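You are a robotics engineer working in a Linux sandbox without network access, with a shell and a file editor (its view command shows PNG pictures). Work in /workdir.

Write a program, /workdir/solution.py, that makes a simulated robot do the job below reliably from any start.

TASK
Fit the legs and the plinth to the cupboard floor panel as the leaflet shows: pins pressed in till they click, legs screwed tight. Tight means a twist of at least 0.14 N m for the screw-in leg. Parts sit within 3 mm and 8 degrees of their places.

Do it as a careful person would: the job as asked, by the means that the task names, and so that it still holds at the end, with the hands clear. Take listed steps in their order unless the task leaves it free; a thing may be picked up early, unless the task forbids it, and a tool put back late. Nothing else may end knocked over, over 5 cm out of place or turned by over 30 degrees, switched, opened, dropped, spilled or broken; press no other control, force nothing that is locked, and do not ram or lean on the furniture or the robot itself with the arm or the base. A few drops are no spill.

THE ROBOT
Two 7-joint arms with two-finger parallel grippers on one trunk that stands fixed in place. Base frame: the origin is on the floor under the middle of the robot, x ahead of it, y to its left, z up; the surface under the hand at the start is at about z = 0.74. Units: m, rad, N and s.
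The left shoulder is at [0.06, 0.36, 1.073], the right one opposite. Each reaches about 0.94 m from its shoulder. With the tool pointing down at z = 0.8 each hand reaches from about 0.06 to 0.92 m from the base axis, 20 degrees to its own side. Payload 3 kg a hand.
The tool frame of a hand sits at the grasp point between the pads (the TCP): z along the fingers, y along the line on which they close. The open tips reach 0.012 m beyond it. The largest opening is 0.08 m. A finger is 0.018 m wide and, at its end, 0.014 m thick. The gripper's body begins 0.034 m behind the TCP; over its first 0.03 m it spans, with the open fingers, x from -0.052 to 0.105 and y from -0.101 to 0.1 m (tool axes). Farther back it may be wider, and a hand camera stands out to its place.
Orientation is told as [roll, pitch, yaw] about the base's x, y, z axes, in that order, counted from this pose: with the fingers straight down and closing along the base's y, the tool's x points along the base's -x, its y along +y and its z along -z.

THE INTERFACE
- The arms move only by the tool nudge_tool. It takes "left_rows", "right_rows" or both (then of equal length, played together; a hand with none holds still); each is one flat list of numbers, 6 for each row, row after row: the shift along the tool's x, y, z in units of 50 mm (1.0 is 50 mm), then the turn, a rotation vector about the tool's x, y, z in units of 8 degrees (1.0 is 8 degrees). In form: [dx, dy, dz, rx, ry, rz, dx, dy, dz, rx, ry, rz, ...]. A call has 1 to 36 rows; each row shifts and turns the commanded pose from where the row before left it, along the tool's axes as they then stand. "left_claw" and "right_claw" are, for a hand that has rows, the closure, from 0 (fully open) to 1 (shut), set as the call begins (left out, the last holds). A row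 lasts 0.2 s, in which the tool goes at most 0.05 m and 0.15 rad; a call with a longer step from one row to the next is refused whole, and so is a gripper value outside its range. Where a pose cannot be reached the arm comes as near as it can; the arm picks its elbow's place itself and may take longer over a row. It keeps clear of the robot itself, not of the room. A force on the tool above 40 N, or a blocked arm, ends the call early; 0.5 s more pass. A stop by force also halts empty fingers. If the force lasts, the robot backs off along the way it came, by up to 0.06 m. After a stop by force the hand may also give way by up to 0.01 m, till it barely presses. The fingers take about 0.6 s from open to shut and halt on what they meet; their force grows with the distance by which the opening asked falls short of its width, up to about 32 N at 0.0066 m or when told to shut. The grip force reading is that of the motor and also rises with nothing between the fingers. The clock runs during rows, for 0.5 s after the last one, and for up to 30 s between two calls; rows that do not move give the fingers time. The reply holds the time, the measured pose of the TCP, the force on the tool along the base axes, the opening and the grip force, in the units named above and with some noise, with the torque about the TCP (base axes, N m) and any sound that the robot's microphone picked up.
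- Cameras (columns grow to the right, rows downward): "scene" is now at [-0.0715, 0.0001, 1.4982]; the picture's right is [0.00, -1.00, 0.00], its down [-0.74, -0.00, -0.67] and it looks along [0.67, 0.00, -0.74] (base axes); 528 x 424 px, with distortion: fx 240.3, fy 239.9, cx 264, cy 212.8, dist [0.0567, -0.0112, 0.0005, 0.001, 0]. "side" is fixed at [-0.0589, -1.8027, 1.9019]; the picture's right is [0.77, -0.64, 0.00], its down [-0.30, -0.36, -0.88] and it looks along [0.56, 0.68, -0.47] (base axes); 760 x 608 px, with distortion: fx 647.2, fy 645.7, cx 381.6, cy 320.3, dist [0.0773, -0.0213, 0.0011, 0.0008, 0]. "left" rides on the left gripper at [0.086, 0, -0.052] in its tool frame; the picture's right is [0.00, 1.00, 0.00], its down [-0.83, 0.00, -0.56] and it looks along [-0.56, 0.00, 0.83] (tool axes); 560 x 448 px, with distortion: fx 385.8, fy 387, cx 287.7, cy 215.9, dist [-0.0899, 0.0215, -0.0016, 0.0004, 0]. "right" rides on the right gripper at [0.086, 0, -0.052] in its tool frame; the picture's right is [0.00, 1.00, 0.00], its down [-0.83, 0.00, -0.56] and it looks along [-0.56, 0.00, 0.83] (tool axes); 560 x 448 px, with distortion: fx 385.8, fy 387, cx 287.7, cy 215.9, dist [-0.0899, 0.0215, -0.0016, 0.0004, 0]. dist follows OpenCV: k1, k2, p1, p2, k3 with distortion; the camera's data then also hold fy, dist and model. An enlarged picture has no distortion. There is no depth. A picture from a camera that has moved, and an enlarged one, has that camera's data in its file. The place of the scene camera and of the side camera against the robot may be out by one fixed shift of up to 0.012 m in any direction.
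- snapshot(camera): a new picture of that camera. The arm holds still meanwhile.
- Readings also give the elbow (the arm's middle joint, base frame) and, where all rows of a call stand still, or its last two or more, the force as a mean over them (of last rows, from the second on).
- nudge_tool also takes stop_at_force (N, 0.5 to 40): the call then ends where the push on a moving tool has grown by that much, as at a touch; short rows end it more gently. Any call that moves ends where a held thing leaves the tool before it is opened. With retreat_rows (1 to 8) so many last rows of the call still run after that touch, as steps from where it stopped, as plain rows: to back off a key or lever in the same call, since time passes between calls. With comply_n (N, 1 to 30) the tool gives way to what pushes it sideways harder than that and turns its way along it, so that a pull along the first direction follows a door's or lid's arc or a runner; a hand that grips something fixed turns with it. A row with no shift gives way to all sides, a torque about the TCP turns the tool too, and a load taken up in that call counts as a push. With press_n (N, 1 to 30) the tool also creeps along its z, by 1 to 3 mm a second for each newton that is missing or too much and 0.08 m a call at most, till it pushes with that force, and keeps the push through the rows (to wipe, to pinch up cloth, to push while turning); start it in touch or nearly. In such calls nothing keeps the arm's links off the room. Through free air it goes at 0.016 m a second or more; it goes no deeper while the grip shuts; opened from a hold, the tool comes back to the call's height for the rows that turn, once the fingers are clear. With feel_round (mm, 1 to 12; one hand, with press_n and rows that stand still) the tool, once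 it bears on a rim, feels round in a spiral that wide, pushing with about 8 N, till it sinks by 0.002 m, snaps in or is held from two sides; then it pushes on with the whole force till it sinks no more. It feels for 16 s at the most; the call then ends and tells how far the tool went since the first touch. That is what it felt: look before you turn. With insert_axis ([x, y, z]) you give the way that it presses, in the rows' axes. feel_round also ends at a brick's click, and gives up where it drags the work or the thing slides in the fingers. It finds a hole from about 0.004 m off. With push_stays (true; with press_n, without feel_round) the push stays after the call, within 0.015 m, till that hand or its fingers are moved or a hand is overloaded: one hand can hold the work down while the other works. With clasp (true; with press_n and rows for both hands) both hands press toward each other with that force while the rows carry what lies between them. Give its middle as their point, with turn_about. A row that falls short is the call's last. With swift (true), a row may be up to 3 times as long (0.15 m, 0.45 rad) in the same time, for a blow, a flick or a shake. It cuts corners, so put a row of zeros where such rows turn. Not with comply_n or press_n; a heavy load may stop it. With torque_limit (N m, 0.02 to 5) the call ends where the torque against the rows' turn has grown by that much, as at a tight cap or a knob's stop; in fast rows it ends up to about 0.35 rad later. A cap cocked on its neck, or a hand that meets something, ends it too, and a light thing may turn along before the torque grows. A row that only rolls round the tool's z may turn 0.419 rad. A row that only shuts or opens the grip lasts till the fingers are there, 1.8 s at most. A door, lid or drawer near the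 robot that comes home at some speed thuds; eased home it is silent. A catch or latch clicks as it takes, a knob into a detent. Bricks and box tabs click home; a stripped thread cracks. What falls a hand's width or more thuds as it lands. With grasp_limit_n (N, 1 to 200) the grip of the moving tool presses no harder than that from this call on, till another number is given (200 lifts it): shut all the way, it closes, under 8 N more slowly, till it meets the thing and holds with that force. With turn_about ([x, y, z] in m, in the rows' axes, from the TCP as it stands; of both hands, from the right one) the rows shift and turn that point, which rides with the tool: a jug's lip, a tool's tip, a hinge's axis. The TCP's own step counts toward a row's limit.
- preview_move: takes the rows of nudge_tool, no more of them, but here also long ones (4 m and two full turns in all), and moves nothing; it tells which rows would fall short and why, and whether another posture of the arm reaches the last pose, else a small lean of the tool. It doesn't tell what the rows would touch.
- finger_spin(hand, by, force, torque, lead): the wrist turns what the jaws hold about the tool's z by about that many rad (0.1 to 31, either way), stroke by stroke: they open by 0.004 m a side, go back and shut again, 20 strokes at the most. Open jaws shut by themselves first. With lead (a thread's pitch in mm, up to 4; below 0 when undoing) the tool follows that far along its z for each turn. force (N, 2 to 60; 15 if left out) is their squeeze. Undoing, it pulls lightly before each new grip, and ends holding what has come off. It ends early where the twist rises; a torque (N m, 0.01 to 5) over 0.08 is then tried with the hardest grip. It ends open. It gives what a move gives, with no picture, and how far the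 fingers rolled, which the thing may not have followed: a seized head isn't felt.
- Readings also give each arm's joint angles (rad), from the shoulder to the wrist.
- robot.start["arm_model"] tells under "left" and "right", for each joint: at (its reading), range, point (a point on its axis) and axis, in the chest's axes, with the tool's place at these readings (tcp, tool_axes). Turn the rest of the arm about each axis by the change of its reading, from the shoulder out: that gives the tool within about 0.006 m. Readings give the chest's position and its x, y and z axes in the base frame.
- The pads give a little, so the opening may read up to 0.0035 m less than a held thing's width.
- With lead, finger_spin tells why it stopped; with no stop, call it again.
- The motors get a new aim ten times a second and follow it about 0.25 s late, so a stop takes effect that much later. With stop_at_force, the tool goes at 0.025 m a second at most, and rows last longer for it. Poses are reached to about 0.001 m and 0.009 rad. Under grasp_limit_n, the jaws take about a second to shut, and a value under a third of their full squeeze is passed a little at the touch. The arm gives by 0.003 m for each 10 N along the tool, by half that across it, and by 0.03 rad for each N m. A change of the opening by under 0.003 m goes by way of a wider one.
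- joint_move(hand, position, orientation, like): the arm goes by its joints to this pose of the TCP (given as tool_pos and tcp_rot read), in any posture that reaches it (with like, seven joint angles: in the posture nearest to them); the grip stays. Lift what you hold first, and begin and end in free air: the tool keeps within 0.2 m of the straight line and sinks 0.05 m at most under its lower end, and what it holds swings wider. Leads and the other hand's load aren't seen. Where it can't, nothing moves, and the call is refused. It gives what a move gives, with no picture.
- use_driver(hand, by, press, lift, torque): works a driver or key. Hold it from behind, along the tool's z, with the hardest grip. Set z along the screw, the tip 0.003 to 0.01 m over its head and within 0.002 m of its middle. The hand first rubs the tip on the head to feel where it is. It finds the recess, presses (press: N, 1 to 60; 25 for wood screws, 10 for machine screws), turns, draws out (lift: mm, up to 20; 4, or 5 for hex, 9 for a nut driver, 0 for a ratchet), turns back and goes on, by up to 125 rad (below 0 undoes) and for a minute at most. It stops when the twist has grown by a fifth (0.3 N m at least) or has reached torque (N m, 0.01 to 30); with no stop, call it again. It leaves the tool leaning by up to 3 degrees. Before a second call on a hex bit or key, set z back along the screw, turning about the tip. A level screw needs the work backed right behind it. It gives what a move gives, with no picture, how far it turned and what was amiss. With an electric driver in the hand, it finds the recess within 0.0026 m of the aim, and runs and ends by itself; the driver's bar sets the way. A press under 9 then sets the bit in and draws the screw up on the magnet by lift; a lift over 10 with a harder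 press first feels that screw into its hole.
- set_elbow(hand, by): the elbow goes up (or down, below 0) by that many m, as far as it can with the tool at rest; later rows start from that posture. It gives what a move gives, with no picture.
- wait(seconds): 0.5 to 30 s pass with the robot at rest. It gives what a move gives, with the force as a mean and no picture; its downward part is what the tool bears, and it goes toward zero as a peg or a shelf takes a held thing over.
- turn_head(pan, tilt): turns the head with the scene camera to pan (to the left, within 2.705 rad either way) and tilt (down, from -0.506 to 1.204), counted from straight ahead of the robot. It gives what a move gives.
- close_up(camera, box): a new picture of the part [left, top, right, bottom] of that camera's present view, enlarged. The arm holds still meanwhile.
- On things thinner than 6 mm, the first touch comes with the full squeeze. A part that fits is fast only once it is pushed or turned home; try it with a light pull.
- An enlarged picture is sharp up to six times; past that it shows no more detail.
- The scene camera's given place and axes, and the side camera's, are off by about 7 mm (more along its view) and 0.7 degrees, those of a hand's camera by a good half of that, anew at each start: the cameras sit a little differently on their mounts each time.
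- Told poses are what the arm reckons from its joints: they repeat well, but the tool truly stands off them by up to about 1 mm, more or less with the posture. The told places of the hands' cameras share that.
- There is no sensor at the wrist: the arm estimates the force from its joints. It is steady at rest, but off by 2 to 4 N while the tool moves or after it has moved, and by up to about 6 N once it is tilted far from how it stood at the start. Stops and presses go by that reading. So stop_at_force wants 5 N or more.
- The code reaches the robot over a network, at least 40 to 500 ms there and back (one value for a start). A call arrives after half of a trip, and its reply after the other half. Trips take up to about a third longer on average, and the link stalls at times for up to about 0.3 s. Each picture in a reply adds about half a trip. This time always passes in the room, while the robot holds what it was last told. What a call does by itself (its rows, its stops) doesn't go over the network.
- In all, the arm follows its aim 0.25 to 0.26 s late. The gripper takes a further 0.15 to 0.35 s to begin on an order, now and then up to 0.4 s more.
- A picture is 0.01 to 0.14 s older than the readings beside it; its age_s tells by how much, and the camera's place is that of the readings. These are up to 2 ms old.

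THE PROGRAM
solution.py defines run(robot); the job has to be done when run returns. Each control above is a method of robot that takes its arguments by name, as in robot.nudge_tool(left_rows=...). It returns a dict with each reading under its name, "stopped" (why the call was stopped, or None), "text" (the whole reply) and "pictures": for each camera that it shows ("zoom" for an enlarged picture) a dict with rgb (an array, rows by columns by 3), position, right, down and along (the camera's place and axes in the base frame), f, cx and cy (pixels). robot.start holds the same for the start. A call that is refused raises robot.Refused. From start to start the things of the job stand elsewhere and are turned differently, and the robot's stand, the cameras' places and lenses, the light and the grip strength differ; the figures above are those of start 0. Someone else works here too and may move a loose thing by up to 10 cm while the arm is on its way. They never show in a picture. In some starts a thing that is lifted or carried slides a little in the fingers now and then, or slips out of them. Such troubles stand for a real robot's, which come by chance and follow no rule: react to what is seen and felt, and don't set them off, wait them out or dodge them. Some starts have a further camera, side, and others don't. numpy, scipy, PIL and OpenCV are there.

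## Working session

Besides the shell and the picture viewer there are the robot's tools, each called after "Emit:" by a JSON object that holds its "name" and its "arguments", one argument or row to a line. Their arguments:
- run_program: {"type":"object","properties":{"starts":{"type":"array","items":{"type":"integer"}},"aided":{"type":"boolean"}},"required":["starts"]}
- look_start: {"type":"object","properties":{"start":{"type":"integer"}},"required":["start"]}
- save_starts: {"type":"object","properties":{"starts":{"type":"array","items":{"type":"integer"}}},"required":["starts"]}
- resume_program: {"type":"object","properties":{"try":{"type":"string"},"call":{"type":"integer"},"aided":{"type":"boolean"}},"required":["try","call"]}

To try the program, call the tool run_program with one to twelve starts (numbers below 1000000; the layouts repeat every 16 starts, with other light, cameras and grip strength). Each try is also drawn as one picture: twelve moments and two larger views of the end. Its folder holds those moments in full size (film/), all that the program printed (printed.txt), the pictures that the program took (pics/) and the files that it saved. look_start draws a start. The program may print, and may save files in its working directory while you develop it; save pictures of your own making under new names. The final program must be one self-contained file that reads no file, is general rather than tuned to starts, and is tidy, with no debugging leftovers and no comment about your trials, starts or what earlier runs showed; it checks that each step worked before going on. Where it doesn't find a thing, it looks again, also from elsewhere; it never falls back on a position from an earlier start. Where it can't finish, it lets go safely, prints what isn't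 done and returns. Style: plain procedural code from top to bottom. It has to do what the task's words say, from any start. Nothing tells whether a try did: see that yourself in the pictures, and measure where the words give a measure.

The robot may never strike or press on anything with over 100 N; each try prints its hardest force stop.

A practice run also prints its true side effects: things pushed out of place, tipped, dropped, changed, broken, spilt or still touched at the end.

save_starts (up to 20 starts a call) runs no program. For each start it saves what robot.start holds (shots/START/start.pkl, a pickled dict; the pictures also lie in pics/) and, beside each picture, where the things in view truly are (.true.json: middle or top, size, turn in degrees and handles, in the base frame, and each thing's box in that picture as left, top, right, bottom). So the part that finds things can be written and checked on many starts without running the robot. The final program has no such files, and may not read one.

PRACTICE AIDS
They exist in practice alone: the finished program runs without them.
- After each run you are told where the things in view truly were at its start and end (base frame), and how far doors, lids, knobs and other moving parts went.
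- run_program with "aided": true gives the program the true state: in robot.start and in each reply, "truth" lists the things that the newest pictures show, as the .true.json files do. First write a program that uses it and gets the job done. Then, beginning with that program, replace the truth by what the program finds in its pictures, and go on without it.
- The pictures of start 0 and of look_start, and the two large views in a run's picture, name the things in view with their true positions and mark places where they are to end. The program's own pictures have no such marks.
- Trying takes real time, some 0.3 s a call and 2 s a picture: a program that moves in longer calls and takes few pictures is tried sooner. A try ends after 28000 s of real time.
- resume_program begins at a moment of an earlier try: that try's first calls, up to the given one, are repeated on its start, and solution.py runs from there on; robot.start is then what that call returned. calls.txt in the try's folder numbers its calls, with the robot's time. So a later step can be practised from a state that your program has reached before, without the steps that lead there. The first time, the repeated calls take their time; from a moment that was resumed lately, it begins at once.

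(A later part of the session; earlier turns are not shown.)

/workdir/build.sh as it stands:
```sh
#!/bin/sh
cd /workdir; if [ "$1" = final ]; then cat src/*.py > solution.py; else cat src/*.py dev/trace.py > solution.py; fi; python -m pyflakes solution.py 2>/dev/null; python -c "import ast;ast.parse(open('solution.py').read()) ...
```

```bash
cd /workdir; cat src/a_head.py src/b_shape.py src/c_arm.py
```

```text
"""Fit sockets, pins, ring clips, legs and the plinth to the cupboard floor panel, in the leaflet's order."""
from types import SimpleNamespace as Record

import cv2
import numpy as np
from scipy import ndimage
from scipy.spatial import ConvexHull
from scipy.spatial.transform import Rotation

MM = 0.001
DEG = np.pi / 180
HANDS = ("left", "right")
UP = np.array([0.0, 0.0, 1.0])


# ---------------------------------------------------------------- poses (4 x 4 matrices)

def pose(place=(0, 0, 0), axes=None):
    T = np.eye(4)
    T[:3, 3] = place
    if axes is not None:
        T[:3, :3] = axes
    return T


def turn(axis, angle):
    """A pose that turns about the x (0), y (1) or z (2) axis."""
    T = np.eye(4)
    i, j = (axis + 1) % 3, (axis + 2) % 3
    T[i, i] = T[j, j] = np.cos(angle)
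    T[j, i] = np.sin(angle)
    T[i, j] = -T[j, i]
    return T


def step_pose(d):
    """The pose of a small step: three shifts and a rotation vector."""
    return pose(d[:3], cv2.Rodrigues(np.array(d[3:6], float))[0])


def pose_step(T):
    return np.r_[T[:3, 3], Rotation.from_matrix(T[:3, :3]).as_rotvec()]


def inverse(T):
    return pose(-T[:3, 3] @ T[:3, :3], T[:3, :3].T)


def carry(T, points):
    return np.asarray(points) @ T[:3, :3].T + T[:3, 3]


def shifted(T, by):
    return pose(T[:3, 3] + by, T[:3, :3])


def unit(v):
    return v / np.maximum(np.linalg.norm(v, axis=-1, keepdims=True), 1e-12)


def angle_between(a, b):
    return float(np.arccos(np.clip(unit(a) @ unit(b), -1, 1)))


def wrapped(angle):
    return (angle + np.pi) % (2 * np.pi) - np.pi


def heading(T):
    return float(np.arctan2(T[1, 0], T[0, 0]))


def swung(T, axis, to):
    """The pose turned by the shortest way so that a direction (in its own axes) points as asked."""
    now = T[:3, :3] @ axis
    return pose(T[:3, 3], step_pose(np.r_[0, 0, 0, unit(np.cross(now, to)) * angle_between(now, to)])[:3, :3] @ T[:3, :3])


def upright(T):
    return swung(T, UP, UP)


# ---------------------------------------------------------------- shapes, built of rods and blocks (given in mm)

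def rod(radius, z0, z1, x=0.0, y=0.0, top_radius=None):
    r1 = radius if top_radius is None else top_radius
    r = max(radius, r1)
    return Record(round=True, r0=radius * MM, r1=r1 * MM, axis=np.array([x, y]) * MM,
                  lo=np.array([x - r, y - r, z0]) * MM, hi=np.array([x + r, y + r, z1]) * MM)


def block(x0, x1, y0, y1, z0, z1):
    return Record(round=False, lo=np.array([x0, y0, z0]) * MM, hi=np.array([x1, y1, z1]) * MM)


def solid_gap(s, p):
    """How far the points lie outside one rod or block (below 0: inside), never overrated."""
    if not s.round:
        return np.maximum(s.lo - p, p - s.hi).max(axis=-1)
    z = p[..., 2]
    radius = s.r0 + (s.r1 - s.r0) * np.clip((z - s.lo[2]) / (s.hi[2] - s.lo[2]), 0, 1)
    aside = np.hypot(p[..., 0] - s.axis[0], p[..., 1] - s.axis[1]) - radius
    return np.maximum(aside, np.maximum(s.lo[2] - z, z - s.hi[2]))


def shape_gap(shape, p):
    gap = np.min([solid_gap(s, p) for s in shape.solids], axis=0)
    for c in shape.cuts:
        gap = np.maximum(gap, -solid_gap(c, p))
    return gap


def spread(a, b, spacing):
    n = max(int(round((b - a) / spacing)), 1)
    return a + (np.arange(n) + 0.5) * (b - a) / n


def solid_edges(s, spacing):
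    """Points on the edges of one rod or block, and the edges' directions."""
    points, ways = [], []
    if s.round:
        for r, z in ((s.r0, s.lo[2]), (s.r1, s.hi[2])):
            a = spread(0, 2 * np.pi, min(spacing / r, 0.3))
            points.append(np.c_[s.axis[0] + r * np.cos(a), s.axis[1] + r * np.sin(a), 0 * a + z])
            ways.append(np.c_[-np.sin(a), np.cos(a), 0 * a])
    else:
        for k in range(3):
            along = spread(s.lo[k], s.hi[k], spacing)
            for u in (s.lo, s.hi):
                for v in (s.lo, s.hi):
                    p = np.zeros((len(along), 3))
                    p[:, k], p[:, (k + 1) % 3], p[:, (k + 2) % 3] = along, u[(k + 1) % 3], v[(k + 2) % 3]
                    points.append(p)
                    ways.append(np.tile(np.eye(3)[k], (len(along), 1)))
    return np.vstack(points), np.vstack(ways)


def solid_skin(s, spacing):
    """Points all over the surface of one rod or block."""
    ticks = [np.linspace(a, b, int(np.ceil((b - a) / spacing)) + 1) for a, b in zip(s.lo, s.hi)]
    if s.round:
        rings = [(s.r0 + (s.r1 - s.r0) * (z - s.lo[2]) / (s.hi[2] - s.lo[2]), z) for z in ticks[2]]
        rings += [(r, z) for rim, z in (rings[0], rings[-1]) for r in np.arange(spacing / 3, rim, spacing)]
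        circles = [(r, z, spread(0, 2 * np.pi, spacing / r)) for r, z in rings]
        return np.vstack([np.c_[s.axis[0] + r * np.cos(a), s.axis[1] + r * np.sin(a), 0 * a + z]
                          for r, z, a in circles])
    faces = [[t[[0, -1]] if i == k else t for i, t in enumerate(ticks)] for k in range(3)]
    return np.vstack([np.stack(np.meshgrid(*face), -1).reshape(-1, 3) for face in faces])


def make_shape(solids, cuts=(), edge_spacing=2.0, skin_spacing=1.5):
    """A shape with its true edges (creases of the whole body) and a cloud of surface points."""
    through = [Record(**{**vars(c), "lo": c.lo - 0.2 * MM * UP, "hi": c.hi + 0.2 * MM * UP}) for c in cuts]
    shape = Record(solids=list(solids), cuts=through, spacing=edge_spacing * MM)
    every = list(solids) + list(cuts)
    points, ways = (np.vstack(a) for a in zip(*[solid_edges(s, shape.spacing) for s in every]))
    across = unit(np.cross(ways, [0.37, 0.55, 0.75]))
    a = spread(0, 2 * np.pi, np.pi / 16)[:, None, None]
    ring = points + 0.25 * MM * (np.cos(a) * across + np.sin(a) * np.cross(ways, across))
    filled = (shape_gap(shape, ring) < 0).mean(axis=0)
    crease = (abs(filled - 0.5) > 0.08) & (filled > 0.1) & (filled < 0.9)
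    shape.edges, shape.ways, shape.convex = points[crease], ways[crease], filled[crease] < 0.5
    skin = np.vstack([solid_skin(s, skin_spacing * MM) for s in every])
    shape.skin = skin[abs(shape_gap(shape, skin)) < 0.05 * MM]
    shape.lo, shape.hi = shape.skin.min(axis=0), shape.skin.max(axis=0)
    shape.middle = (shape.lo + shape.hi) / 2
    shape.radius = np.linalg.norm(shape.skin - shape.middle, axis=1).max()
    return shape


def ray_span(s, start, way):
    """Where rays enter and leave one rod or block."""
    way = np.where(abs(way) < 1e-9, 1e-9, way)
    a, b = (s.lo - start) / way, (s.hi - start) / way
    enter, leave = np.minimum(a, b).max(axis=1), np.maximum(a, b).min(axis=1)
    if s.round:
        off, flat = start[:, :2] - s.axis, way[:, :2]
        square, mixed = (flat ** 2).sum(axis=1), (off * flat).sum(axis=1)
        root = np.sqrt(np.maximum(mixed ** 2 - square * ((off ** 2).sum(axis=1) - min(s.r0, s.r1) ** 2), 0))
        enter, leave = np.maximum(enter, (-mixed - root) / square), np.minimum(leave, (root - mixed) / square)
    return enter, leave


def hidden_by(shape, points, eye, least=0.6 * MM):
    """Which points the shape hides from the eye; all in the shape's frame."""
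    reach = np.linalg.norm(eye - points, axis=1)
    way = (eye - points) / reach[:, None]
    cuts = [ray_span(c, points, way) for c in shape.cuts]
    hidden = np.zeros(len(points), bool)
    for s in shape.solids:
        enter, leave = ray_span(s, points, way)
        enter, leave = np.maximum(enter, 0), np.minimum(leave, reach)
        through = leave - enter
        for a, b in cuts:
            through -= np.maximum(np.minimum(leave, b) - np.maximum(enter, a), 0)
        hidden |= through > least
    return hidden


def visible_edges(shape, eye):
    """The creases and the rods' outlines that an eye sees: points and directions, in the shape's frame."""
    points, ways = [shape.edges], [shape.ways]
    for s in shape.solids:
        if s.round and s.hi[2] - s.lo[2] > 3 * MM:
            off, slope = eye[:2] - s.axis, (s.r1 - s.r0) / (s.hi[2] - s.lo[2])
            cosine = (s.r0 + slope * (eye[2] - s.lo[2])) / max(np.hypot(*off), 1e-9)
            if abs(cosine) < 0.95:
                z = spread(s.lo[2], s.hi[2], shape.spacing / 2)
                r = s.r0 + slope * (z - s.lo[2])
                for a in np.arctan2(off[1], off[0]) + np.array([-1, 1]) * np.arccos(cosine):
                    p = np.c_[s.axis[0] + r * np.cos(a), s.axis[1] + r * np.sin(a), z]
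                    p = p[abs(shape_gap(shape, p)) < 0.05 * MM]
                    points.append(p)
                    ways.append(np.tile(unit(np.array([slope * np.cos(a), slope * np.sin(a), 1])), (len(p), 1)))
    points, ways = np.vstack(points), np.vstack(ways)
    seen = ~hidden_by(shape, points, eye) & (abs((unit(eye - points) * ways).sum(axis=1)) < 0.95)
    return points[seen], ways[seen]


# ---------------------------------------------------------------- the arms: reach, paths and calls

DOWNWARD = turn(1, np.pi)


def told_tool(reply, hand):
    axes = Rotation.from_euler("xyz", reply[hand + "_tcp_rot"]).as_matrix() @ DOWNWARD[:3, :3]
    return pose(reply[hand + "_tool_pos"], axes)


def told_camera(picture):
    u, _, vt = np.linalg.svd(np.c_[picture["right"], picture["down"], picture["along"]])
    return pose(picture["position"], u @ vt)


def make_arm(robot, hand):
    start, model = robot.start, robot.start["arm_model"][hand]
    chest = pose(start["chest position"], np.array(start["chest axes"]).T)
    tool = told_tool(start, hand)
    return Record(robot=robot, hand=hand, tool=tool, aim=tool, joints=np.array(start[hand + "_joint angles"]),
                  opening=start[hand + "_opening"], force=np.zeros(3), held=None, grip=None, width=0, resting=False,
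                  lens=inverse(tool) @ told_camera(start["pictures"][hand]), picture=start["pictures"][hand],
                  mount=np.eye(4), bench=np.eye(4), white=np.zeros(3),
                  at=np.array(model["at"]), limits=np.array(model["range"]),
                  points=carry(chest, model["point"]), axes=unit(np.array(model["axis"]) @ chest[:3, :3].T),
                  tool_at=chest @ pose(model["tcp"], np.array(model["tool_axes"]).T))


def forward(arm, joints):
    """For many sets of joint angles: the tool's poses, and each joint's place and axis."""
    n = len(joints)
    R, p = np.tile(np.eye(3), (n, 1, 1)), np.zeros((n, 3))
    places, axes = np.zeros((n, 7, 3)), np.zeros((n, 7, 3))
    for i in range(7):
        places[:, i], axes[:, i] = R @ arm.points[i] + p, R @ arm.axes[i]
        K = np.cross(np.eye(3), arm.axes[i])
        angle = (joints[:, i] - arm.at[i])[:, None, None]
        R = R @ (np.eye(3) + np.sin(angle) * K + (1 - np.cos(angle)) * (K @ K))
        p = places[:, i] - R @ arm.points[i]
    tools = np.tile(np.eye(4), (n, 1, 1))
    tools[:, :3, :3], tools[:, :3, 3] = R @ arm.tool_at[:3, :3], R @ arm.tool_at[:3, 3] + p
    return tools, places, axes


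def lean_and_yaw(tools):
    """Split orientations into a yaw of the downward tool and the lean (a rotation vector) that follows it."""
    z = tools[..., :3, 2]
    lean = unit(np.cross(-UP, z)) * np.arccos(np.clip(-z[..., 2:], -1, 1))
    x = Rotation.from_rotvec(-lean).apply(np.array(tools[..., :3, 0]))
    return lean, np.arctan2(-x[..., 1], -x[..., 0])


def bearing(arm, tools):
    """The direction from the shoulder to the wrist."""
    wrist = tools[..., :3, 3] - 0.2 * tools[..., :3, 2] - arm.points[0]
    return np.arctan2(wrist[..., 1], wrist[..., 0])


def solve_joints(arm, tools):
    """Joint angles (elbow up) for many tool poses, and how easy each is: below 0 it is out of reach."""
    low, high = arm.limits.T
    swing = bearing(arm, tools) - bearing(arm, arm.tool_at)
    roll = lean_and_yaw(tools)[1] - lean_and_yaw(arm.tool_at)[1] - swing
    joints = np.tile(arm.at, (len(tools), 1))
    joints[:, 0] += np.sign(arm.axes[0, 2]) * swing
    middle = (low[6] + high[6]) / 2
    joints[:, 6] = middle + wrapped(joints[:, 6] + np.sign(arm.axes[6, 2]) * roll - middle)
    give = np.array([1, 1, 0.25, 1, 1, 1, 1])
    for _ in range(22):
        now, places, axes = forward(arm, joints)
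        error = np.c_[tools[:, :3, 3] - now[:, :3, 3],
                      0.3 * Rotation.from_matrix(tools[:, :3, :3] @ now[:, :3, :3].transpose(0, 2, 1)).as_rotvec()]
        J = np.concatenate([np.cross(axes, now[:, None, :3, 3] - places), 0.3 * axes], axis=2) * give[:, None]
        change = give * (J @ np.linalg.solve(J.transpose(0, 2, 1) @ J + 2e-4 * np.eye(6), error[..., None]))[..., 0]
        joints = joints + change / np.maximum(abs(change).max(axis=1, keepdims=True) / 0.4, 1)
        joints[:, 3] = np.clip(joints[:, 3], 0.55, high[3] + 0.2)
    ease = np.minimum(joints - low, high - joints).min(axis=1) - 0.12
    ease = np.minimum(ease, joints[:, 3] - 0.72)
    return joints, np.where(np.linalg.norm(error, axis=1) < 1 * MM, ease, -1.0)


def reach_path(arm, stops, step=0.045):
    """Tool poses from the present aim through the stops, resting at each and rolling as the wrist's range allows."""
    tools = np.array([arm.aim] + list(stops))
    leans, yaws = lean_and_yaw(tools)
    rolls = np.r_[arm.joints[6], solve_joints(arm, tools[1:])[0][:, 6]] * np.sign(arm.axes[6, 2])
    path = []
    for i in range(len(stops)):
        yaw = wrapped(yaws[i + 1] - yaws[i])
        if abs(yaw) > 0.5:
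            expected = rolls[i + 1] - rolls[i] + bearing(arm, tools[i + 1]) - bearing(arm, tools[i])
            yaw = expected + wrapped(yaw - expected)
        shift, lean = tools[i + 1, :3, 3] - tools[i, :3, 3], leans[i + 1] - leans[i]
        count = int(max(np.linalg.norm(shift) / step, (abs(yaw) + np.linalg.norm(lean)) / 0.14)) + 1
        for s in np.arange(1, count + 1) / count:
            path.append(step_pose(np.r_[tools[i, :3, 3] + s * shift, leans[i] + s * lean])
                        @ turn(2, yaws[i] + s * yaw) @ DOWNWARD)
        if i + 1 < len(stops) and count > 1:
            path.append(path[-1])
    return path


def as_rows(start, path):
    steps = [pose_step(inverse(a) @ b) for a, b in zip([start] + path, path)]
    return [float(x) for d in steps for x in np.r_[d[:3] / 0.05, d[3:] / (8 * DEG)]]


def note_tool(arm, tool):
    arm.tool = tool
    if arm.held:
        arm.held.pose = inverse(arm.bench) @ tool @ arm.grip


def take_readings(arm, reply):
    note_tool(arm, told_tool(reply, arm.hand))
    arm.joints, arm.force = np.array(reply[arm.hand + "_joint angles"]), np.array(reply[arm.hand + "_wrist_force"])
    arm.opening = reply[arm.hand + "_opening"]
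    return reply


def pose_gap(a, b):
    """The distance and the angle between two poses."""
    d = pose_step(inverse(a) @ b)
    return np.linalg.norm(d[:3]), np.linalg.norm(d[3:])


def follow(arm, path, claw=None, **options):
    """Send the tool along a path (told base frame) and keep track of the pose that the robot is left aiming at."""
    if claw is not None:
        options[arm.hand + "_claw"] = float(np.clip(claw, 0, 1))
    for k in range(0, len(path), 36):
        part = path[k:k + 36]
        reply = take_readings(arm, arm.robot.nudge_tool(**{arm.hand + "_rows": as_rows(arm.aim, part)}, **options))
        if "now the measured one" in reply["text"] or "out of reach" in reply["text"]:
            arm.aim = arm.tool
        elif reply["stopped"]:
            way = unit(part[-1][:3, 3] - arm.aim[:3, 3])
            nearest = min([arm.aim] + part, key=lambda T: pose_gap(T, arm.tool)[0])
            arm.aim = shifted(nearest, way * (way @ (arm.tool[:3, 3] - nearest[:3, 3])))
        else:
            arm.aim = part[-1]
            continue
        break
    return reply
```

```bash
cd /workdir; cat src/e_parts.py src/h_room.py src/i_move.py src/j_survey.py
```

```text
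# ---------------------------------------------------------------- the parts, the bench and the hand
# The bench frame lies on the panel's top, in the middle of its holes: x away from the robot, y to its left.

def orientations(steepest, step, yaws):
    """Rotations that lean the z axis by up to that much in all directions, each with so many turns about it."""
    rings = [(lean, spread(0, 2 * np.pi, step * DEG / max(np.sin(lean), 0.01)))
             for lean in np.arange(0, steepest + 1, step) * DEG]
    return np.array([(turn(2, way) @ turn(1, lean) @ turn(2, yaw - way))[:3, :3] for lean, ways in rings
                     for way in ways for yaw in np.arange(yaws) * 2 * np.pi / yaws])


def make_kind(name, count, solids, cuts, spacing, fittings=(), **facts):
    """A kind of part. core: a ball inside it (x, y, z, radius in mm). turns: how it may lie."""
    kind, body = make_shape(solids + list(fittings), cuts, spacing, spacing), make_shape(solids, cuts, spacing, 10)
    corners = body.edges[ConvexHull(body.edges).vertices].astype(np.float32)
    vars(kind).update(facts, name=name, count=count, body=body, corners=corners[::len(corners) // 100 + 1])
    return kind


SOCKET = make_kind(
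    "socket", 4, [rod(27.8, 0, 4.3), rod(19, 4.3, 32), rod(19, 32, 33, top_radius=18), rod(7, -12, 0),
                  block(20, 46.6, -10.8, 10.8, 0, 4.3), block(17, 25.6, -4.5, 4.5, 1, 15.4)],
    [rod(13.5, 8, 33), rod(4.5, 0, 4.3, 37)], 2.0,
    colour="dark", core=(0, 0, 16, 14), rests=(8, 36), cell=4 * MM, turns=orientations(180, 36, 9), round=False,
    entry=12 * MM, thread=0, push=14)
PIN = make_kind(
    "pin", 4, [rod(6.95, 0, 11.6), rod(3.8, -16, 0)], [], 1.0,
    colour="orange", core=(0, 0, 5.8, 3), rests=(-10, 28), cell=2.5 * MM, turns=orientations(180, 22.5, 1), round=True,
    entry=16 * MM, thread=0, push=26)
CLIP = make_kind(
    "clip", 2, [rod(23.7, 0, 13.2), block(-46, -21, -8.9, 8.9, 0, 13.2)],
    [rod(19.65, 0, 13.2), rod(4.25, 0, 13.2, -38), block(15, 30, -5.1, 5.1, 0, 13.2)], 2.0,
    colour="grey", core=(-27, 0, 6.6, 3), rests=(0, 20), cell=3 * MM, turns=orientations(25, 25, 16), round=False,
    entry=28.5 * MM, thread=0, push=8)
LEG = make_kind(
    "leg", 4, [rod(27.3, 56, 64.5), rod(27.3, 64.5, 66.5, top_radius=25.8), rod(15.9, 2, 56), rod(17.3, 0, 2),
               rod(10.5, -21.5, 0)], [rod(19.3, 66, 66.5)], 2.5,
    colour="dark", core=(0, 0, 35, 13), rests=(4, 62), cell=4 * MM, turns=orientations(180, 18, 1), round=True,
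    entry=21.5 * MM, thread=12.6 * MM, push=6)
PLINTH = make_kind(
    "plinth", 1, [block(-16, 0, -148, 148, 0, 98)], [], 4.0,
    [s for y in (105, -105) for s in (block(0, 2, y - 12, y + 12, 22, 52), block(0, 17.5, y - 7, y + 7, 22, 33),
                                      rod(3.2, 10.5, 22, 11.7, y))],
    colour="wood", core=(-8, 0, 60, 5), rests=(45, 70), cell=6 * MM, turns=orientations(0, 15, 72), round=False,
    entry=7.2 * MM, thread=0, push=14)

SOCKET_HOLES = [(x, y) for x in (61.5, -61.5) for y in (105, -105)]
PIN_HOLES = [(x, y) for x in (24.5, -24.5) for y in (105, -105)]
PANEL = make_shape([block(-136.5, 103.5, -150, 150, -18, 0)],
                   [rod(7.5, -18, 0, *at) for at in SOCKET_HOLES] + [rod(3.9, -18, 0, *at) for at in PIN_HOLES],
                   edge_spacing=6, skin_spacing=20)

# What is fixed round the panel: the three racks, the clamps and the blocks that steady the plinth.
TABLE = -18 * MM
SOCKET_RACK = block(-166.5, 38.5, 183, 340, -18, -2)
JIG = Record(cuts=[], solids=PANEL.solids + [
    SOCKET_RACK, block(-166.5, -6.5, -335, -190, -18, 8),
    block(23.5, 123.5, -290, -190, -18, -2), block(-9.5, 10.5, 141, 162, -18, 4), block(-9.5, 10.5, -162, -141, -18, 4),
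    block(225, 420, -420, -151, -18, -12)
] + [block(x, x + 11, y - 12, y + 12, -18, -6) for x in (126, 157) for y in (60, -60)])
RACK_HOLES = [rod(r, -18, 8, x, y) for r, xs, ys in ((8.3, (-126.5, -18.5), (218, 305)), (13, (-131.5, -41.5), (-218, -305)),
                                                     (4.5, (48.5, 98.5), (-215, -265))) for x in xs for y in ys]
WORK_AREA = block(-212, 290, -440, 372, -18, 125)
CLUTTER = block(-168, 125, -570, -388, -18, 12)
OVERHANGS = [block(40, 480, 445, 600, -18, 272), block(272, 420, -490, -100, -18, 243)]


def finger_blocks(opening):
    """Both fingers in the tool's frame."""
    o = opening / 2 / MM
    return [block(-x, x, *sorted((side * (o + inner), side * (o + outer))), z0, z1) for side in (1, -1)
            for x, inner, outer, z0, z1 in ((9, 0, 14, -7, 12), (10, 4, 20, -16, -7), (10.5, 8, 26, -36, -16))]


HAND_BODY = [block(-24, 24, -104, 104, -60, -33), block(-33, 33, -104, 104, -100, -60),
             block(-54, 0, -20, 20, -100, -52), block(58, 107, -21, 21, -85, -33), block(28, 97, -12, 12, -125, -68)]
WRIST = [rod(50, -130, -85), rod(72, -260, -130)]
BODY_CLOUD = np.vstack([make_shape(HAND_BODY, skin_spacing=10).skin, make_shape(WRIST, skin_spacing=17).skin])
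FINGER_CLOUD = make_shape(finger_blocks(0)[:3], skin_spacing=4.7).skin


def finger_cloud(opening):
    finger = FINGER_CLOUD + [0, opening / 2, 0]
    return np.vstack([finger, finger * [1, -1, 1]])


def hand_cloud(opening):
    return np.vstack([finger_cloud(opening), BODY_CLOUD])


def hand_shape(opening):
    return Record(solids=finger_blocks(opening) + HAND_BODY + WRIST, cuts=[], middle=np.zeros(3), radius=0.25)


# ---------------------------------------------------------------- height maps of the bench

CELL = 1.5 * MM
MAP_CORNER = np.array([-330, -570]) * MM
MAP_POINTS = MAP_CORNER + CELL * np.stack(np.meshgrid(np.arange(580), np.arange(760), indexing="ij"), -1)


def cells(points):
    i = np.clip((points[..., :2] - MAP_CORNER) / CELL + 0.5, 0, np.array(MAP_POINTS.shape[:2]) - 1).astype(np.int32)
    return i[..., 0] * MAP_POINTS.shape[1] + i[..., 1]


def widened(heights, by):
    side = 2 * int(round(by / CELL)) + 1
    return cv2.dilate(heights, cv2.getStructuringElement(cv2.MORPH_ELLIPSE if side > 3 else cv2.MORPH_RECT, (side,) * 2))


def footprint(s):
    return solid_gap(s, np.dstack([MAP_POINTS, np.full(MAP_POINTS.shape[:2], (s.lo[2] + s.hi[2]) / 2)])) < 0


JIG_HEIGHTS = np.max([np.where(footprint(s), s.hi[2], TABLE) for s in JIG.solids], axis=0).astype(np.float32)
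HOLLOW = np.any([footprint(s) for s in PANEL.cuts + RACK_HOLES], axis=0)


def fixed_heights(far_edge):
    """The table, the jig, the clutter and the leaflets' stands: one leans back from the work area, two lean toward it."""
    x, y = MAP_POINTS[..., 0], MAP_POINTS[..., 1]
    beyond = np.max([x - far_edge, -0.5 - y, np.minimum(y - 0.41, x - 0.04), np.minimum(x - 0.235, -0.15 - y)], axis=0)
    slopes = TABLE + np.clip(beyond / np.tan(25 * DEG), 0, 0.29)
    blocks = [np.where(footprint(s), s.hi[2], TABLE) for s in OVERHANGS + [CLUTTER]]
    return np.max([JIG_HEIGHTS, slopes] + blocks, axis=0).astype(np.float32)


def bedrock(things):
    """The heights under which no part can lie: the jig with its holes, and the plinth."""
    solid = Record(ground=np.where(HOLLOW, np.float32(TABLE), JIG_HEIGHTS))
    return -widened(-heights_with(solid, [t for t in things if t.kind is PLINTH]), 3 * CELL)


def table_edge(views):
    """For each column of the map, where the bare table ends at the foot of the leaflet."""
    plane = np.dstack([MAP_POINTS, np.full(MAP_POINTS.shape[:2], TABLE)])
    green = sum(in_frame(v, uv) * sample(colour_mask(v.tones, v.arm.white, "green"), uv)
                for v, uv in ((v, project(v, plane)) for v in views))
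    bare = ndimage.binary_opening(green > 0, iterations=3)
    return np.maximum(ndimage.median_filter((bare * MAP_POINTS[..., 0]).max(axis=0), 61), 0.255)


def heights_with(world, things):
    """The height map with these things on it."""
    heights = world.ground.copy()
    for t in things:
        points = carry(t.pose, t.kind.skin)
        np.maximum.at(heights.reshape(-1), cells(points), points[:, 2])
    return -widened(-widened(heights, 2 * CELL), 2 * CELL)


def sunk(heights, poses, cloud):
    """For each pose of a point cloud: how deep it reaches into the map (below 0: it is clear by that much)."""
    points = (cloud @ poses[:, :3, :3].transpose(0, 2, 1) + poses[:, None, :3, 3]).astype(np.float32)
    return (heights.take(cells(points)) - points[..., 2]).max(axis=1)


# ---------------------------------------------------------------- moving about and looking (bench frame)

class Setback(Exception):
    """A step didn't work out; the things concerned have to be looked at again."""


def tool_of(arm):
    return inverse(arm.bench) @ arm.tool


def aim_of(arm):
    return inverse(arm.bench) @ arm.aim


def move(arm, stops, step=0.045, opening=None, **options):
    claw = None if opening is None else 1 - opening / 0.08
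    return follow(arm, reach_path(arm, [arm.bench @ T for T in stops], step), claw, **options)


def stay(arm, rows=1, opening=None, **options):
    return follow(arm, [arm.aim] * rows, None if opening is None else 1 - opening / 0.08, **options)


def glide(arm, stops, step=0.045, opening=None):
    """A move through free air that ends at rest; there the tool shows how far the reckoned aim has drifted."""
    reply = move(arm, list(stops) + [stops[-1]], step, opening)
    distance, angle = pose_gap(arm.aim, arm.tool)
    share = 1 if distance > 1.5 * MM or angle > 0.015 else 0.4
    arm.aim = arm.aim @ step_pose(share * pose_step(inverse(arm.aim) @ arm.tool))
    if reply["stopped"]:
        raise Setback("the %s hand was stopped on its way: %s" % (arm.hand, reply["stopped"]))


def settle(arm, target):
    """Go the last short way to a pose, and make up for what is left over."""
    for _ in range(4):
        glide(arm, [target], 0.02)
        distance, angle = pose_gap(tool_of(arm), target)
        if distance < 0.6 * MM and angle < 0.009:
            break


def ease_of(arm, tools):
    return solve_joints(arm, arm.bench @ tools)[1]


def obstacles(world, arm, margin):
    """The heights that this hand has to clear: the parts, and the other hand if it holds one."""
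    hands = [Record(kind=Record(skin=hand_cloud(a.opening)), pose=tool_of(a)) for a in world.arms if a is not arm and a.held]
    heights = heights_with(world, [t for t in world.things if t is not arm.held] + hands)
    return np.maximum(widened(np.where(world.ground > 20 * MM, np.float32(0), heights), margin), world.ground - margin)


def way_across(arm, target, heights, cloud):
    """The lowest clear way to a place over the target: straight, or else turning the hand over the panel."""
    here = aim_of(arm)
    for level in min(here[2, 3], target[2, 3]) + np.arange(0, 0.32, 0.025):
        ends = [shifted(T, UP * max(level - T[2, 3], 0)) for T in (here, target)]
        inward = [pose(np.r_[np.clip(T[:2, 3], [-0.3, -0.3], [0.09, 0.24]), T[2, 3]], T[:3, :3]) for T in ends]
        for stops in (ends, [ends[0], *inward, ends[1]]):
            path = reach_path(Record(**{**vars(arm), "aim": arm.bench @ ends[0]}), arm.bench @ np.array(stops), 0.02)
            if sunk(heights, inverse(arm.bench) @ np.array(path), cloud).max() < -12 * MM:
                return stops
    return stops


def travel(world, arm, target, opening=None):
    """Take the hand, with what it holds, up, across and down to a pose; the other hand makes room if it is empty."""
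    for other in world.arms:
        if other is not arm and not other.resting and not other.held:
            rest(world, other)
    arm.resting = False
    cross(world, arm, target, opening)


def cross(world, arm, target, opening=None):
    heights, cloud = obstacles(world, arm, 12 * MM), hand_cloud(max(arm.opening, opening or 0))
    if arm.held:
        cloud = np.vstack([cloud, carry(arm.grip, arm.held.kind.skin[::5])])
    for _ in range(3):
        glide(arm, way_across(arm, target, heights, cloud) + [target], opening=opening)
        distance, angle = pose_gap(tool_of(arm), target)
        if distance < 4 * MM and angle < 0.04:
            return
    raise Setback("the %s hand doesn't reach its aim" % arm.hand)


def rest(world, arm):
    """Put the hand away, high at its own side."""
    cross(world, arm, inverse(arm.bench) @ pose([0.35, 0.42 if arm.hand == "left" else -0.42, 1.05]) @ DOWNWARD)
    arm.resting = True


def picture(arm, place=None, size=None):
    """A picture from the hand's camera without distortion: the whole view, or a part of that size round a place."""
    rows, columns = arm.picture["rgb"].shape[:2]
    box = np.array([0, 0, columns, rows], float)
    if place is not None:
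        q = carry(inverse(tool_of(arm) @ arm.lens @ arm.mount), place)
        half = box[2:] / 2 * np.clip(arm.picture["f"] * size / max(q[2], 0.03) / rows, 1 / 6, 1)
        middle = arm.picture["f"] * q[:2] / max(q[2], 0.03) + [arm.picture["cx"], arm.picture["cy"]]
        middle = np.clip(middle, half, box[2:] - half)
        box = np.r_[middle - half, middle + half]
    zoom = arm.robot.close_up(camera=arm.hand, box=[float(b) for b in box])["pictures"]["zoom"]
    note_tool(arm, told_camera(zoom) @ inverse(arm.lens))
    return make_view(arm, zoom)


def look(world, arms, place, distance, yaw, lean):
    """A whole view of a place, from as near to that side (yaw) and that lean from the vertical as an arm can."""
    ways = [(abs(dy) + 2 * abs(dl), turn(2, yaw + dy) @ turn(1, 34 * DEG - lean - dl) @ DOWNWARD)
            for dy in np.arange(-12, 12) * 15 * DEG for dl in np.arange(-1, 4) * 9 * DEG]
    choices = []
    for arm in arms:
        tools = np.array([shifted(T, place - (T @ arm.lens)[:3, 3] - distance * (T @ arm.lens)[:3, 2]) for _, T in ways])
        heights = widened(obstacles(world, arm, 12 * MM), 10 * MM)
        good = (ease_of(arm, tools) > 0.12) & (sunk(heights, tools, hand_cloud(0.08)) < -20 * MM)
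        choices += [(ways[i][0] + 0.5 * arm.resting, arm, tools[i]) for i in np.flatnonzero(good)]
    if not choices:
        return []
    _, arm, tool = min(choices, key=lambda c: c[0])
    travel(world, arm, tool, opening=0.08)
    return [picture(arm)]


# ---------------------------------------------------------------- keeping track of the parts

def find_bench(world):
    """Look for the panel on the table in front of the robot; it gives the bench frame."""
    for x, y in ((0.6, 0.05), (0.6, 0.25), (0.6, -0.15), (0.45, 0.05), (0.72, 0.05)):
        for arm in world.arms:
            arm.bench = pose([x, y, 0.74 - TABLE])
        for view in look(world, world.arms[:1], np.zeros(3), 0.42, -100 * DEG, 0):
            T, fit = locate_panel(view, 0.0)
            if fit > 0.6:
                for arm in world.arms:
                    arm.bench = arm.bench @ T
                return
    raise Setback("the panel isn't to be seen")


def survey(world, twist=0):
    """Views of the whole bench; each hand takes the panel and its own side, from all round."""
    views = []
    for arm, side in zip(world.arms, (1, -1)):
        stations = [(0, 40 * side, 420, -100 * side, 0)] + [(-40 * side, 0, 310, yaw, 34) for yaw in (-160, -90, 0, 90)[::side]]
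        stations += [(-130, 0, 330, 0, 0) if side > 0 else (210, 0, 330, -160, 0)]
        stations += [(x, 260 * side, 330, yaw, 22) for x, way in ((150, 1), (-100, -1)) for yaw in (-150, -30, 90)[::way]]
        for x, y, distance, yaw, lean in stations:
            views += look(world, [arm], np.array([x, y, 0]) * MM, distance * MM, yaw * DEG + twist, lean * DEG)
    return views


def missing(world, kind):
    return kind.count - sum(t.kind is kind for t in world.things)


def take_stock(world, views, area=WORK_AREA):
    """Add the missing parts that these views show. Tells whether all are known now."""
    for kinds in ([PLINTH], [LEG, SOCKET], [CLIP], [PIN]):
        found = find_parts(world, kinds, views, area) if views and any(missing(world, k) for k in kinds) else []
        for kind in kinds:
            world.things += [t for t in found if t.kind is kind][:missing(world, kind)]
    return not any(missing(world, kind) for kind in KINDS)


def forget(world, thing, place=None):
    """Strike a part off the list, and note where to look for it."""
    world.things = [t for t in world.things if t is not thing]
    world.trails.append(centre_of(thing) if place is None else place)


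def review(world, views):
    """Forget the loose parts that these views should show, but don't."""
    for thing in [t for t in world.things if not t.fitted and all(t is not arm.held for arm in world.arms)]:
        others = [t for t in world.things if t is not thing]
        windows = windows_on(centre_of(thing), max(1.6 * thing.kind.radius, 40 * MM), thing.kind.colour, views, others)
        alike, shown = likeness(thing.kind, thing.pose, windows) if windows else (0, 0)
        if shown > 0.5 and alike < 0.3:
            forget(world, thing)


def search(world):
    """Look from several sides for the parts that have been lost sight of."""
    while world.trails:
        place, views = np.clip(world.trails[0], WORK_AREA.lo, WORK_AREA.hi) * [1, 1, 0], []
        area = Record(lo=np.maximum(place - 0.14, WORK_AREA.lo), hi=np.minimum(place + 0.14, WORK_AREA.hi))
        for ways in (((-150, 22), (-30, 22), (90, 22)), ((30, 34), (-90, 5), (150, 34))):
            for yaw, lean in ways:
                views += look(world, world.arms, place, 0.3, yaw * DEG, lean * DEG)
            review(world, views)
            if take_stock(world, views, area):
                world.trails = []
                return
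        world.trails = [p for p in world.trails if np.linalg.norm((p - world.trails[0])[:2]) > 30 * MM]


def refit(world, thing, T, views, frame, spreads, reaches=(4, 2.5, 1.5, 1, 0.7)):
    """The part's pose in fresh views, near where it is thought to be, and a grade for how well it shows there."""
    kind, viewers = thing.kind, [v.arm for v in views]
    others = [t for t in world.things if t is not thing]
    others += [Record(kind=hand_shape(a.opening), pose=tool_of(a)) for a in world.arms
               if not a.resting and any(a is not viewer for viewer in viewers)]
    screens = screens_near(others, carry(T, kind.middle), kind.radius) + [(JIG, np.eye(4))]
    T, edges = fit_pose(kind, T, views, reaches, screens, firmness(T, frame, spreads))
    windows = windows_on(carry(T, kind.middle), max(1.6 * kind.radius, 30 * MM), kind.colour, views[-1:], others)
    alike, shown = likeness(kind, T, windows) if windows else (0, 0)
    weight = min(shown / 0.3, 1)
    return T, (edges + weight * alike) / (1 + weight)


def confirm(world, thing, T, views):
    """Note the part's exact pose from fresh views; if it isn't there, it has to be looked for."""
    spreads = (3, 3, 0.7, 0.5, 0.5, 5) if T[2, 2] > 0.999 else (3, 3, 1.5, 2, 2, 5)
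    T, grade = refit(world, thing, T, views, pose(carry(T, thing.kind.middle)), spreads)
    if grade < 0.55:
        forget(world, thing)
        raise Setback("a %s isn't where it was" % thing.kind.name)
    thing.pose = T
    return T
```

```bash
cd /workdir; cat dev/t_plan.py dev/trace.py dev/lg.sh; cat dev/resume.txt
```

```text
from common import *
g=load();globals().update(g)
K={k.name:k for k in (SOCKET,PIN,CLIP,LEG,PLINTH)}
t0=time.time();GR=grasp_tables()
if '-g' in sys.argv: print('tables %.1f'%(time.time()-t0),{k:(len(v.cost),int((v.cost<9).sum())) for k,v in GR.items()},len(BODY_CLOUD),len(FINGER_CLOUD))
def tl(T): return '%d'%round(angle_between(T[:3,2],UP)/DEG)
for s in [int(a) for a in sys.argv[1:] if a[0]!='-']:
    d=pickle.load(open(glob.glob(f'/workdir/runs/01[12]_start{s}/survey.pkl')[0],'rb'))
    arms=[make_arm(Record(start=d['start']),h) for h in HANDS];c=pickle.load(open('cals2.pkl','rb'))[s]
    for a in arms: vars(a).update(c[a.hand])
    th,edge=pickle.load(open(f'w/things{s}.pkl','rb'))
    world=Record(arms=arms,ground=fixed_heights(edge),grasps=GR,failed=[],things=[Record(kind=K[n],pose=T,fitted=False,moves=0,doubts=0) for n,T,gr in th])
    t0=time.time();out=[]
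    for kind,goals in GOALS:
        goals=list(goals);n=0
        while goals and n<12:
            n+=1;r=next_route(world,[t for t in world.things if t.kind is kind and not t.fitted],goals)
            if not r: out.append('STUCK %s'%kind.name);break
            t=r.thing;G=GR[t.kind.name];p=t.pose[:3,3]*1000
            lean=angle_between(-(r.start@G.approach[r.grasp])[:3,2],UP)/DEG;mis=angle_between(-G.tool[r.grasp][:3,2],UP)/DEG
            if r.cost>2.5 or r.goal is None or '-v' in sys.argv:
                out.append('%s(%d,%d t%s)%s c%.1f lean%d mis%d w%d%s%s'%(t.kind.name,p[0],p[1],tl(t.pose),r.arm.hand[0].upper(),r.cost,lean,mis,G.width[r.grasp]*1000,' HAND' if r.meeting is not None else '',' PARK(%d,%d,%d t%s)'%(*(r.target[:3,3]*1000),tl(r.target)) if r.goal is None else ''))
            t.pose=r.target;t.moves+=1
            if r.goal is not None: t.fitted=True;goals=[x for x in goals if x is not r.goal]
    print(s,'%.0fs'%(time.time()-t0),'; '.join(out),flush=True)


# ================================================================ development tracing
import pickle, time, os, io, traceback
np.set_printoptions(precision=1, suppress=True, linewidth=220)
OUT = open('log.txt', 'w'); STATE = Record(calls=0, world=None, robot=None, t0=time.time(), pics=0, step=0, last=None)
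os.makedirs('dbg', exist_ok=True)
def say(*a): print(*a, file=OUT, flush=True)
def P(T): return '(%.1f,%.1f,%.1f t%.1f y%.1f)' % (*(T[:3, 3] * 1000), angle_between(abs(T[2, 2]) * UP + T[:3, 2] * [1, 1, 0], UP) / DEG, heading(T) / DEG)
def D(A, B): return str(pose_step(inverse(A) @ B) / np.repeat([MM, DEG], 3))
class Proxy:
    def __init__(s, robot): s.r = robot; s.start = robot.start; s.Refused = robot.Refused
    def __getattr__(s, name):
        def call(**kw):
            r = getattr(s.r, name)(**kw); STATE.calls += 1; STATE.last = r
            if name == 'close_up': return r
            hand = kw.get('hand') or ('left' if 'left_rows' in kw else 'right')
            odd = [l[:200] for l in r['text'].split('\n') if l and not l.startswith(('left_', 'right_', 'chest', 'head ', 'time', 'truth', 'left joints', 'right joints'))]
            opts = {k.replace(hand + '_', ''): (len(v) // 6 if 'rows' in k else round(v, 2) if isinstance(v, float) else v) for k, v in kw.items() if k not in ('hand', 'insert_axis')}
            w = STATE.world; arm = w and w.arms[hand == 'right']
            where = P(inverse(arm.bench) @ told_tool(r, hand)) if arm else ''
            say('    #%d %.0fs' % (STATE.calls, r['time']), hand[0], name[:6], ' '.join('%s=%s' % kv for kv in opts.items()), where, 'F', np.array(r[hand + '_wrist_force']), 'o%.1f' % (r[hand + '_opening'] * 1000), ' | '.join(odd))
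            return r
        return call
class Pk(pickle.Pickler):
    def persistent_id(s, o):
        if isinstance(o, Proxy): return 'robot'
        if isinstance(o, Record) and any(o is k for k in KINDS): return o.name
        for i, g in enumerate(g for _, gs in GOALS for g in gs):
            if o is g: return str(i)
        if isinstance(o, dict) and STATE.world and o is STATE.world.grasps: return 'grasps'
class Uk(pickle.Unpickler):
    def persistent_load(s, n): return [g for _, gs in GOALS for g in gs][int(n)] if n.isdigit() else STATE.robot if n == 'robot' else grasp_tables() if n == 'grasps' else {k.name: k for k in KINDS}[n]
def draw(v, items, name):
    im = (255 * (v.rgb[..., ::-1] / 255.) ** (1 / 1.4)).astype(np.uint8)
    for n, (shape, T) in enumerate(items):
        p, w = visible_edges(shape, (inverse(T) @ v.camera)[:3, 3])
        for u in project(v, carry(T, p)):
            if 0 <= u[0] < im.shape[1] - 2 and 0 <= u[1] < im.shape[0] - 2: im[int(u[1] + .5):int(u[1] + 2.5), int(u[0] + .5):int(u[0] + 2.5)] = [(0, 255, 255), (255, 0, 255)][n]
    cv2.imwrite('dbg/%s.jpg' % name, im)
def wrap(name, before=None, after=None):
    f = globals()[name]
    def g(*a, **k):
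        if before: before(*a, **k)
        r = f(*a, **k)
        if after: after(r, *a, **k)
        return r
    globals()[name] = g
def a_refit(r, world, thing, T, views, frame, spreads, *x):
    if thing.fitted and T is not thing.pose and mismatch(thing.kind, T, thing.pose)[1] > 0.01: return
    say('  refit', thing.kind.name, 'grade %.2f' % r[1], P(r[0]), 'moved', pose_step(inverse(frame) @ r[0] @ inverse(T) @ frame) / np.repeat([MM, DEG], 3))
    for i, v in list(enumerate(views))[-2:]:
        if not hasattr(v, 'tag'): v.tag = '%03d_%s%d' % (STATE.calls, thing.kind.name, i)
        if r[1] > getattr(v, 'best', -9) or thing is not v.arm.held: v.best = r[1]; draw(v, [(thing.kind, r[0])], v.tag)
    if r[1] < 0.6:
        with open('dbg/%03d_refit.pkl' % STATE.calls, 'wb') as f: Pk(f).dump((world, thing, T, [Record(**{**vars(v), 'tones': None}) for v in views], frame, spreads))
wrap('refit', None, a_refit)
def a_route(r, world, things, goals, spare=()):
    if len(spare): return
    if r is None: return say('ROUTE none', [(t.kind.name, P(t.pose)) for t in things])
    G = world.grasps[r.thing.kind.name]
    say('ROUTE', r.thing.kind.name, P(r.thing.pose), r.arm.hand, 'c%.1f' % r.cost, 'tool', P(r.start @ G.approach[r.grasp]), 'mis%d w%d' % (angle_between(-G.tool[r.grasp][:3, 2], UP) / DEG, G.width[r.grasp] * 1000), 'HAND' * (r.meeting is not None), 'PARK' * (r.goal is None), '->', P(r.target), 'real %.0f cpu %.0f' % (time.time() - STATE.t0, time.process_time()))
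wrap('next_route', None, a_route)
def b_adv(world, kind, goals):
    with open('dbg/state%03d.pkl' % STATE.calls, 'wb') as f: Pk(f).dump(world)
    say('STATE', STATE.calls)
wrap('advance', b_adv)
wrap('find_bench', lambda w: setattr(STATE, 'world', w))
wrap('calibrate', None, lambda r, arm, v: say('CAL', arm.hand, round(r, 2), pose_step(arm.mount) * 1000, P(arm.bench)))
wrap('take_stock', None, lambda r, w, *a: say('STOCK', r, ' '.join('%s%s%.2f' % (t.kind.name[:2], P(t.pose), t.grade) for t in w.things if not t.fitted and not hasattr(t, 'told') and not setattr(t, 'told', 1))))
wrap('forget', lambda w, t, *a: say('FORGET', t.kind.name, P(t.pose)))
wrap('measure_grip', None, lambda r, w, arm, *a: say('  grip', pose_step(arm.grip @ DOWNWARD)[:3] * 1000, 'axis', arm.grip[:3, 2] * 100))
wrap('line_up', None, lambda r, w, arm, T: say('  lineup mouth', P(r[0]), 'seat', P(r[1])))
wrap('insert', None, lambda r, w, arm, T: say('INSERT', r))
wrap('press', None, lambda r, arm, *a, **k: say('  held at', P(arm.held.pose)))
wrap('seated', None, lambda r, kind, T, goal: say('SEATED', r, kind.name, D(goal, T)))
_init = Setback.__init__
Setback.__init__ = lambda s, *a: (say('SETBACK', *a), Exception.__init__(s, *a))[1]
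_run = run
def run(robot):
    STATE.robot = Proxy(robot)
    try:
        if 'arm_model' in robot.start and robot.start['time'] < 0.5: _run(STATE.robot)
        else:
            path = open('/workdir/dev/resume.txt').read().strip()
            STATE.world = world = Uk(open(path, 'rb')).load(); STATE.calls = int(path[-7:-4])
            assemble(world)
    except Exception:
        say('CRASH', traceback.format_exc()); print('CRASH')
    say('END real %.0f cpu %.0f calls %d' % (time.time() - STATE.t0, time.process_time(), STATE.calls))
#!/bin/sh
# lg.sh run from to : log lines between two call numbers
awk -v a=$2 -v b=$3 '/^    #/{n=substr($1,2)+0} /^STATE/{n=$2+1} n>=a&&n<=b' /workdir/runs/$1/log.txt | sed -e 's/nudge_ //; s/stop_at_force/saf/; s/stopped in row \([0-9]*\) ([a-z]* hand): the force on the tool changed.*/STOP row \1/; s/^    #/#/; s/  */ /g' | cut -c1-${4:-200}
/workdir/runs/013_start18/dbg/state052.pkl
```

```bash
cd /workdir; ./build.sh; cd dev; export OMP_NUM_THREADS=1 OPENBLAS_NUM_THREADS=1; nohup python t_plan.py 16 17 18 19 20 21 22 23 24 25 26 27 28 29 30 31 > w/plan_all.txt 2>&1 &
```

```text
1932 solution.py
```

Emit:
{"name": "run_program", "arguments": {
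  "starts": [16,24]
}}

```text
start 16: the program ran to its end; ended at 645 s after 250 calls; force stops 0; side effects: none; picture: runs/018_start16/film.png
truly, at the start (base frame, m): leg socket middle [0.475, 0.336, 0.767], turned -86.0 degrees; leg socket middle [0.448, 0.205, 0.768], turned -38.0 degrees; leg socket middle [0.583, 0.334, 0.767], turned -93.0 degrees; leg socket middle [0.657, 0.234, 0.764], turned 33.0 degrees; grey ring clip middle [0.718, 0.361, 0.747], turned -75.0 degrees; grey ring clip middle [0.778, 0.248, 0.747], turned -137.0 degrees; short oak plinth middle [0.747, 0.03, 0.789], turned -90.0 degrees; orange locking pin middle [0.713, -0.109, 0.747], turned -94.0 degrees; orange locking pin middle [0.835, 0.063, 0.754], turned 147.0 degrees; orange locking pin middle [0.465, -0.33, 0.754], turned 150.0 degrees; orange locking pin middle [0.773, -0.15, 0.754], turned 134.0 degrees; screw-in leg middle [0.439, -0.046, 0.784], turned -172.0 degrees; screw-in leg middle [0.46, -0.275, 0.789], turned -90.0 degrees; screw-in leg middle [0.435, 0.079, 0.784], turned 5.0 degrees; screw-in leg middle [0.608, -0.288, 0.784], turned 81.0 degrees; oil bottle middle [0.62, -0.403, 0.753], turned -86.0 degrees
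truly, at the end (base frame, m): leg socket middle [0.539, 0.135, 0.769], turned -90.0 degrees; leg socket middle [0.644, -0.075, 0.769], turned 90.0 degrees; leg socket middle [0.643, 0.135, 0.769], turned 90.0 degrees; leg socket middle [0.539, -0.076, 0.769], turned -90.0 degrees; grey ring clip middle [0.718, 0.361, 0.747], turned -75.0 degrees; grey ring clip middle [0.778, 0.248, 0.747], turned -137.0 degrees; short oak plinth middle [0.747, 0.03, 0.789], turned -90.0 degrees; orange locking pin middle [0.713, -0.109, 0.747], turned -94.0 degrees; orange locking pin middle [0.616, 0.135, 0.761], turned -24.0 degrees; orange locking pin middle [0.465, -0.33, 0.754], turned 150.0 degrees; orange locking pin middle [0.773, -0.15, 0.754], turned 134.0 degrees; screw-in leg middle [0.439, -0.046, 0.784], turned -172.0 degrees; screw-in leg middle [0.46, -0.275, 0.789], turned -90.0 degrees; screw-in leg middle [0.435, 0.079, 0.784], turned 5.0 degrees; screw-in leg middle [0.608, -0.288, 0.784], turned 81.0 degrees; repair wax middle [0.46, -0.4, 0.751], turned -82.0 degrees
Setback: something has been moved
Setback: something has been moved
Setback: something has been moved
Setback: something has been moved
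Setback: something has been moved
Setback: something has been moved
Not done: 3 x pin
Not done: 2 x clip
Not done: 4 x leg
Not done: 1 x plinth

start 24: the program ran to its end; ended at 1212 s after 466 calls; force stops 0; side effects: none; picture: runs/018_start24/film.png
truly, at the start (base frame, m): leg socket middle [0.376, -0.042, 0.762], turned -10.0 degrees; leg socket middle [0.387, 0.097, 0.768], turned 64.0 degrees; leg socket middle [0.532, 0.235, 0.767], turned -93.0 degrees; leg socket middle [0.622, 0.117, 0.761], turned -77.0 degrees; grey ring clip middle [0.638, 0.235, 0.747], turned 21.0 degrees; grey ring clip middle [0.749, 0.219, 0.747], turned 176.0 degrees; short oak plinth middle [0.697, -0.07, 0.789], turned -90.0 degrees; orange locking pin middle [0.376, -0.154, 0.754], turned -81.0 degrees; orange locking pin middle [0.726, -0.29, 0.754], turned -32.0 degrees; orange locking pin middle [0.58, -0.23, 0.754], turned 170.0 degrees; orange locking pin middle [0.696, -0.438, 0.754], turned -65.0 degrees; screw-in leg middle [0.41, -0.288, 0.789], turned -90.0 degrees; screw-in leg middle [0.41, -0.375, 0.789], turned -90.0 degrees; screw-in leg middle [0.5, -0.288, 0.789], turned -90.0 degrees; screw-in leg middle [0.5, -0.375, 0.789], turned -90.0 degrees; peg carton middle [0.49, -0.5, 0.753], turned -95.0 degrees
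truly, at the end (base frame, m): leg socket middle [0.594, -0.175, 0.769], turned 90.0 degrees; leg socket middle [0.489, 0.035, 0.769], turned -91.0 degrees; leg socket middle [0.593, 0.035, 0.769], turned 88.0 degrees; leg socket middle [0.489, -0.175, 0.769], turned -90.0 degrees; grey ring clip middle [0.468, 0.034, 0.77], turned -87.0 degrees; grey ring clip middle [0.469, -0.176, 0.77], turned -87.0 degrees; short oak plinth middle [0.431, -0.071, 0.807], turned -90.0 degrees; orange locking pin middle [0.566, 0.035, 0.761], turned 116.0 degrees; orange locking pin middle [0.566, -0.175, 0.761], turned -3.0 degrees; orange locking pin middle [0.517, -0.175, 0.762], turned 124.0 degrees; orange locking pin middle [0.517, 0.035, 0.761], turned 116.0 degrees; screw-in leg middle [0.48, 0.035, 0.814], turned 101.0 degrees; screw-in leg middle [0.603, 0.035, 0.814], turned 110.0 degrees; screw-in leg middle [0.603, -0.175, 0.814], turned -36.0 degrees; screw-in leg middle [0.48, -0.175, 0.814], turned 8.0 degrees; repair wax middle [0.41, -0.5, 0.751], turned -82.0 degrees
```

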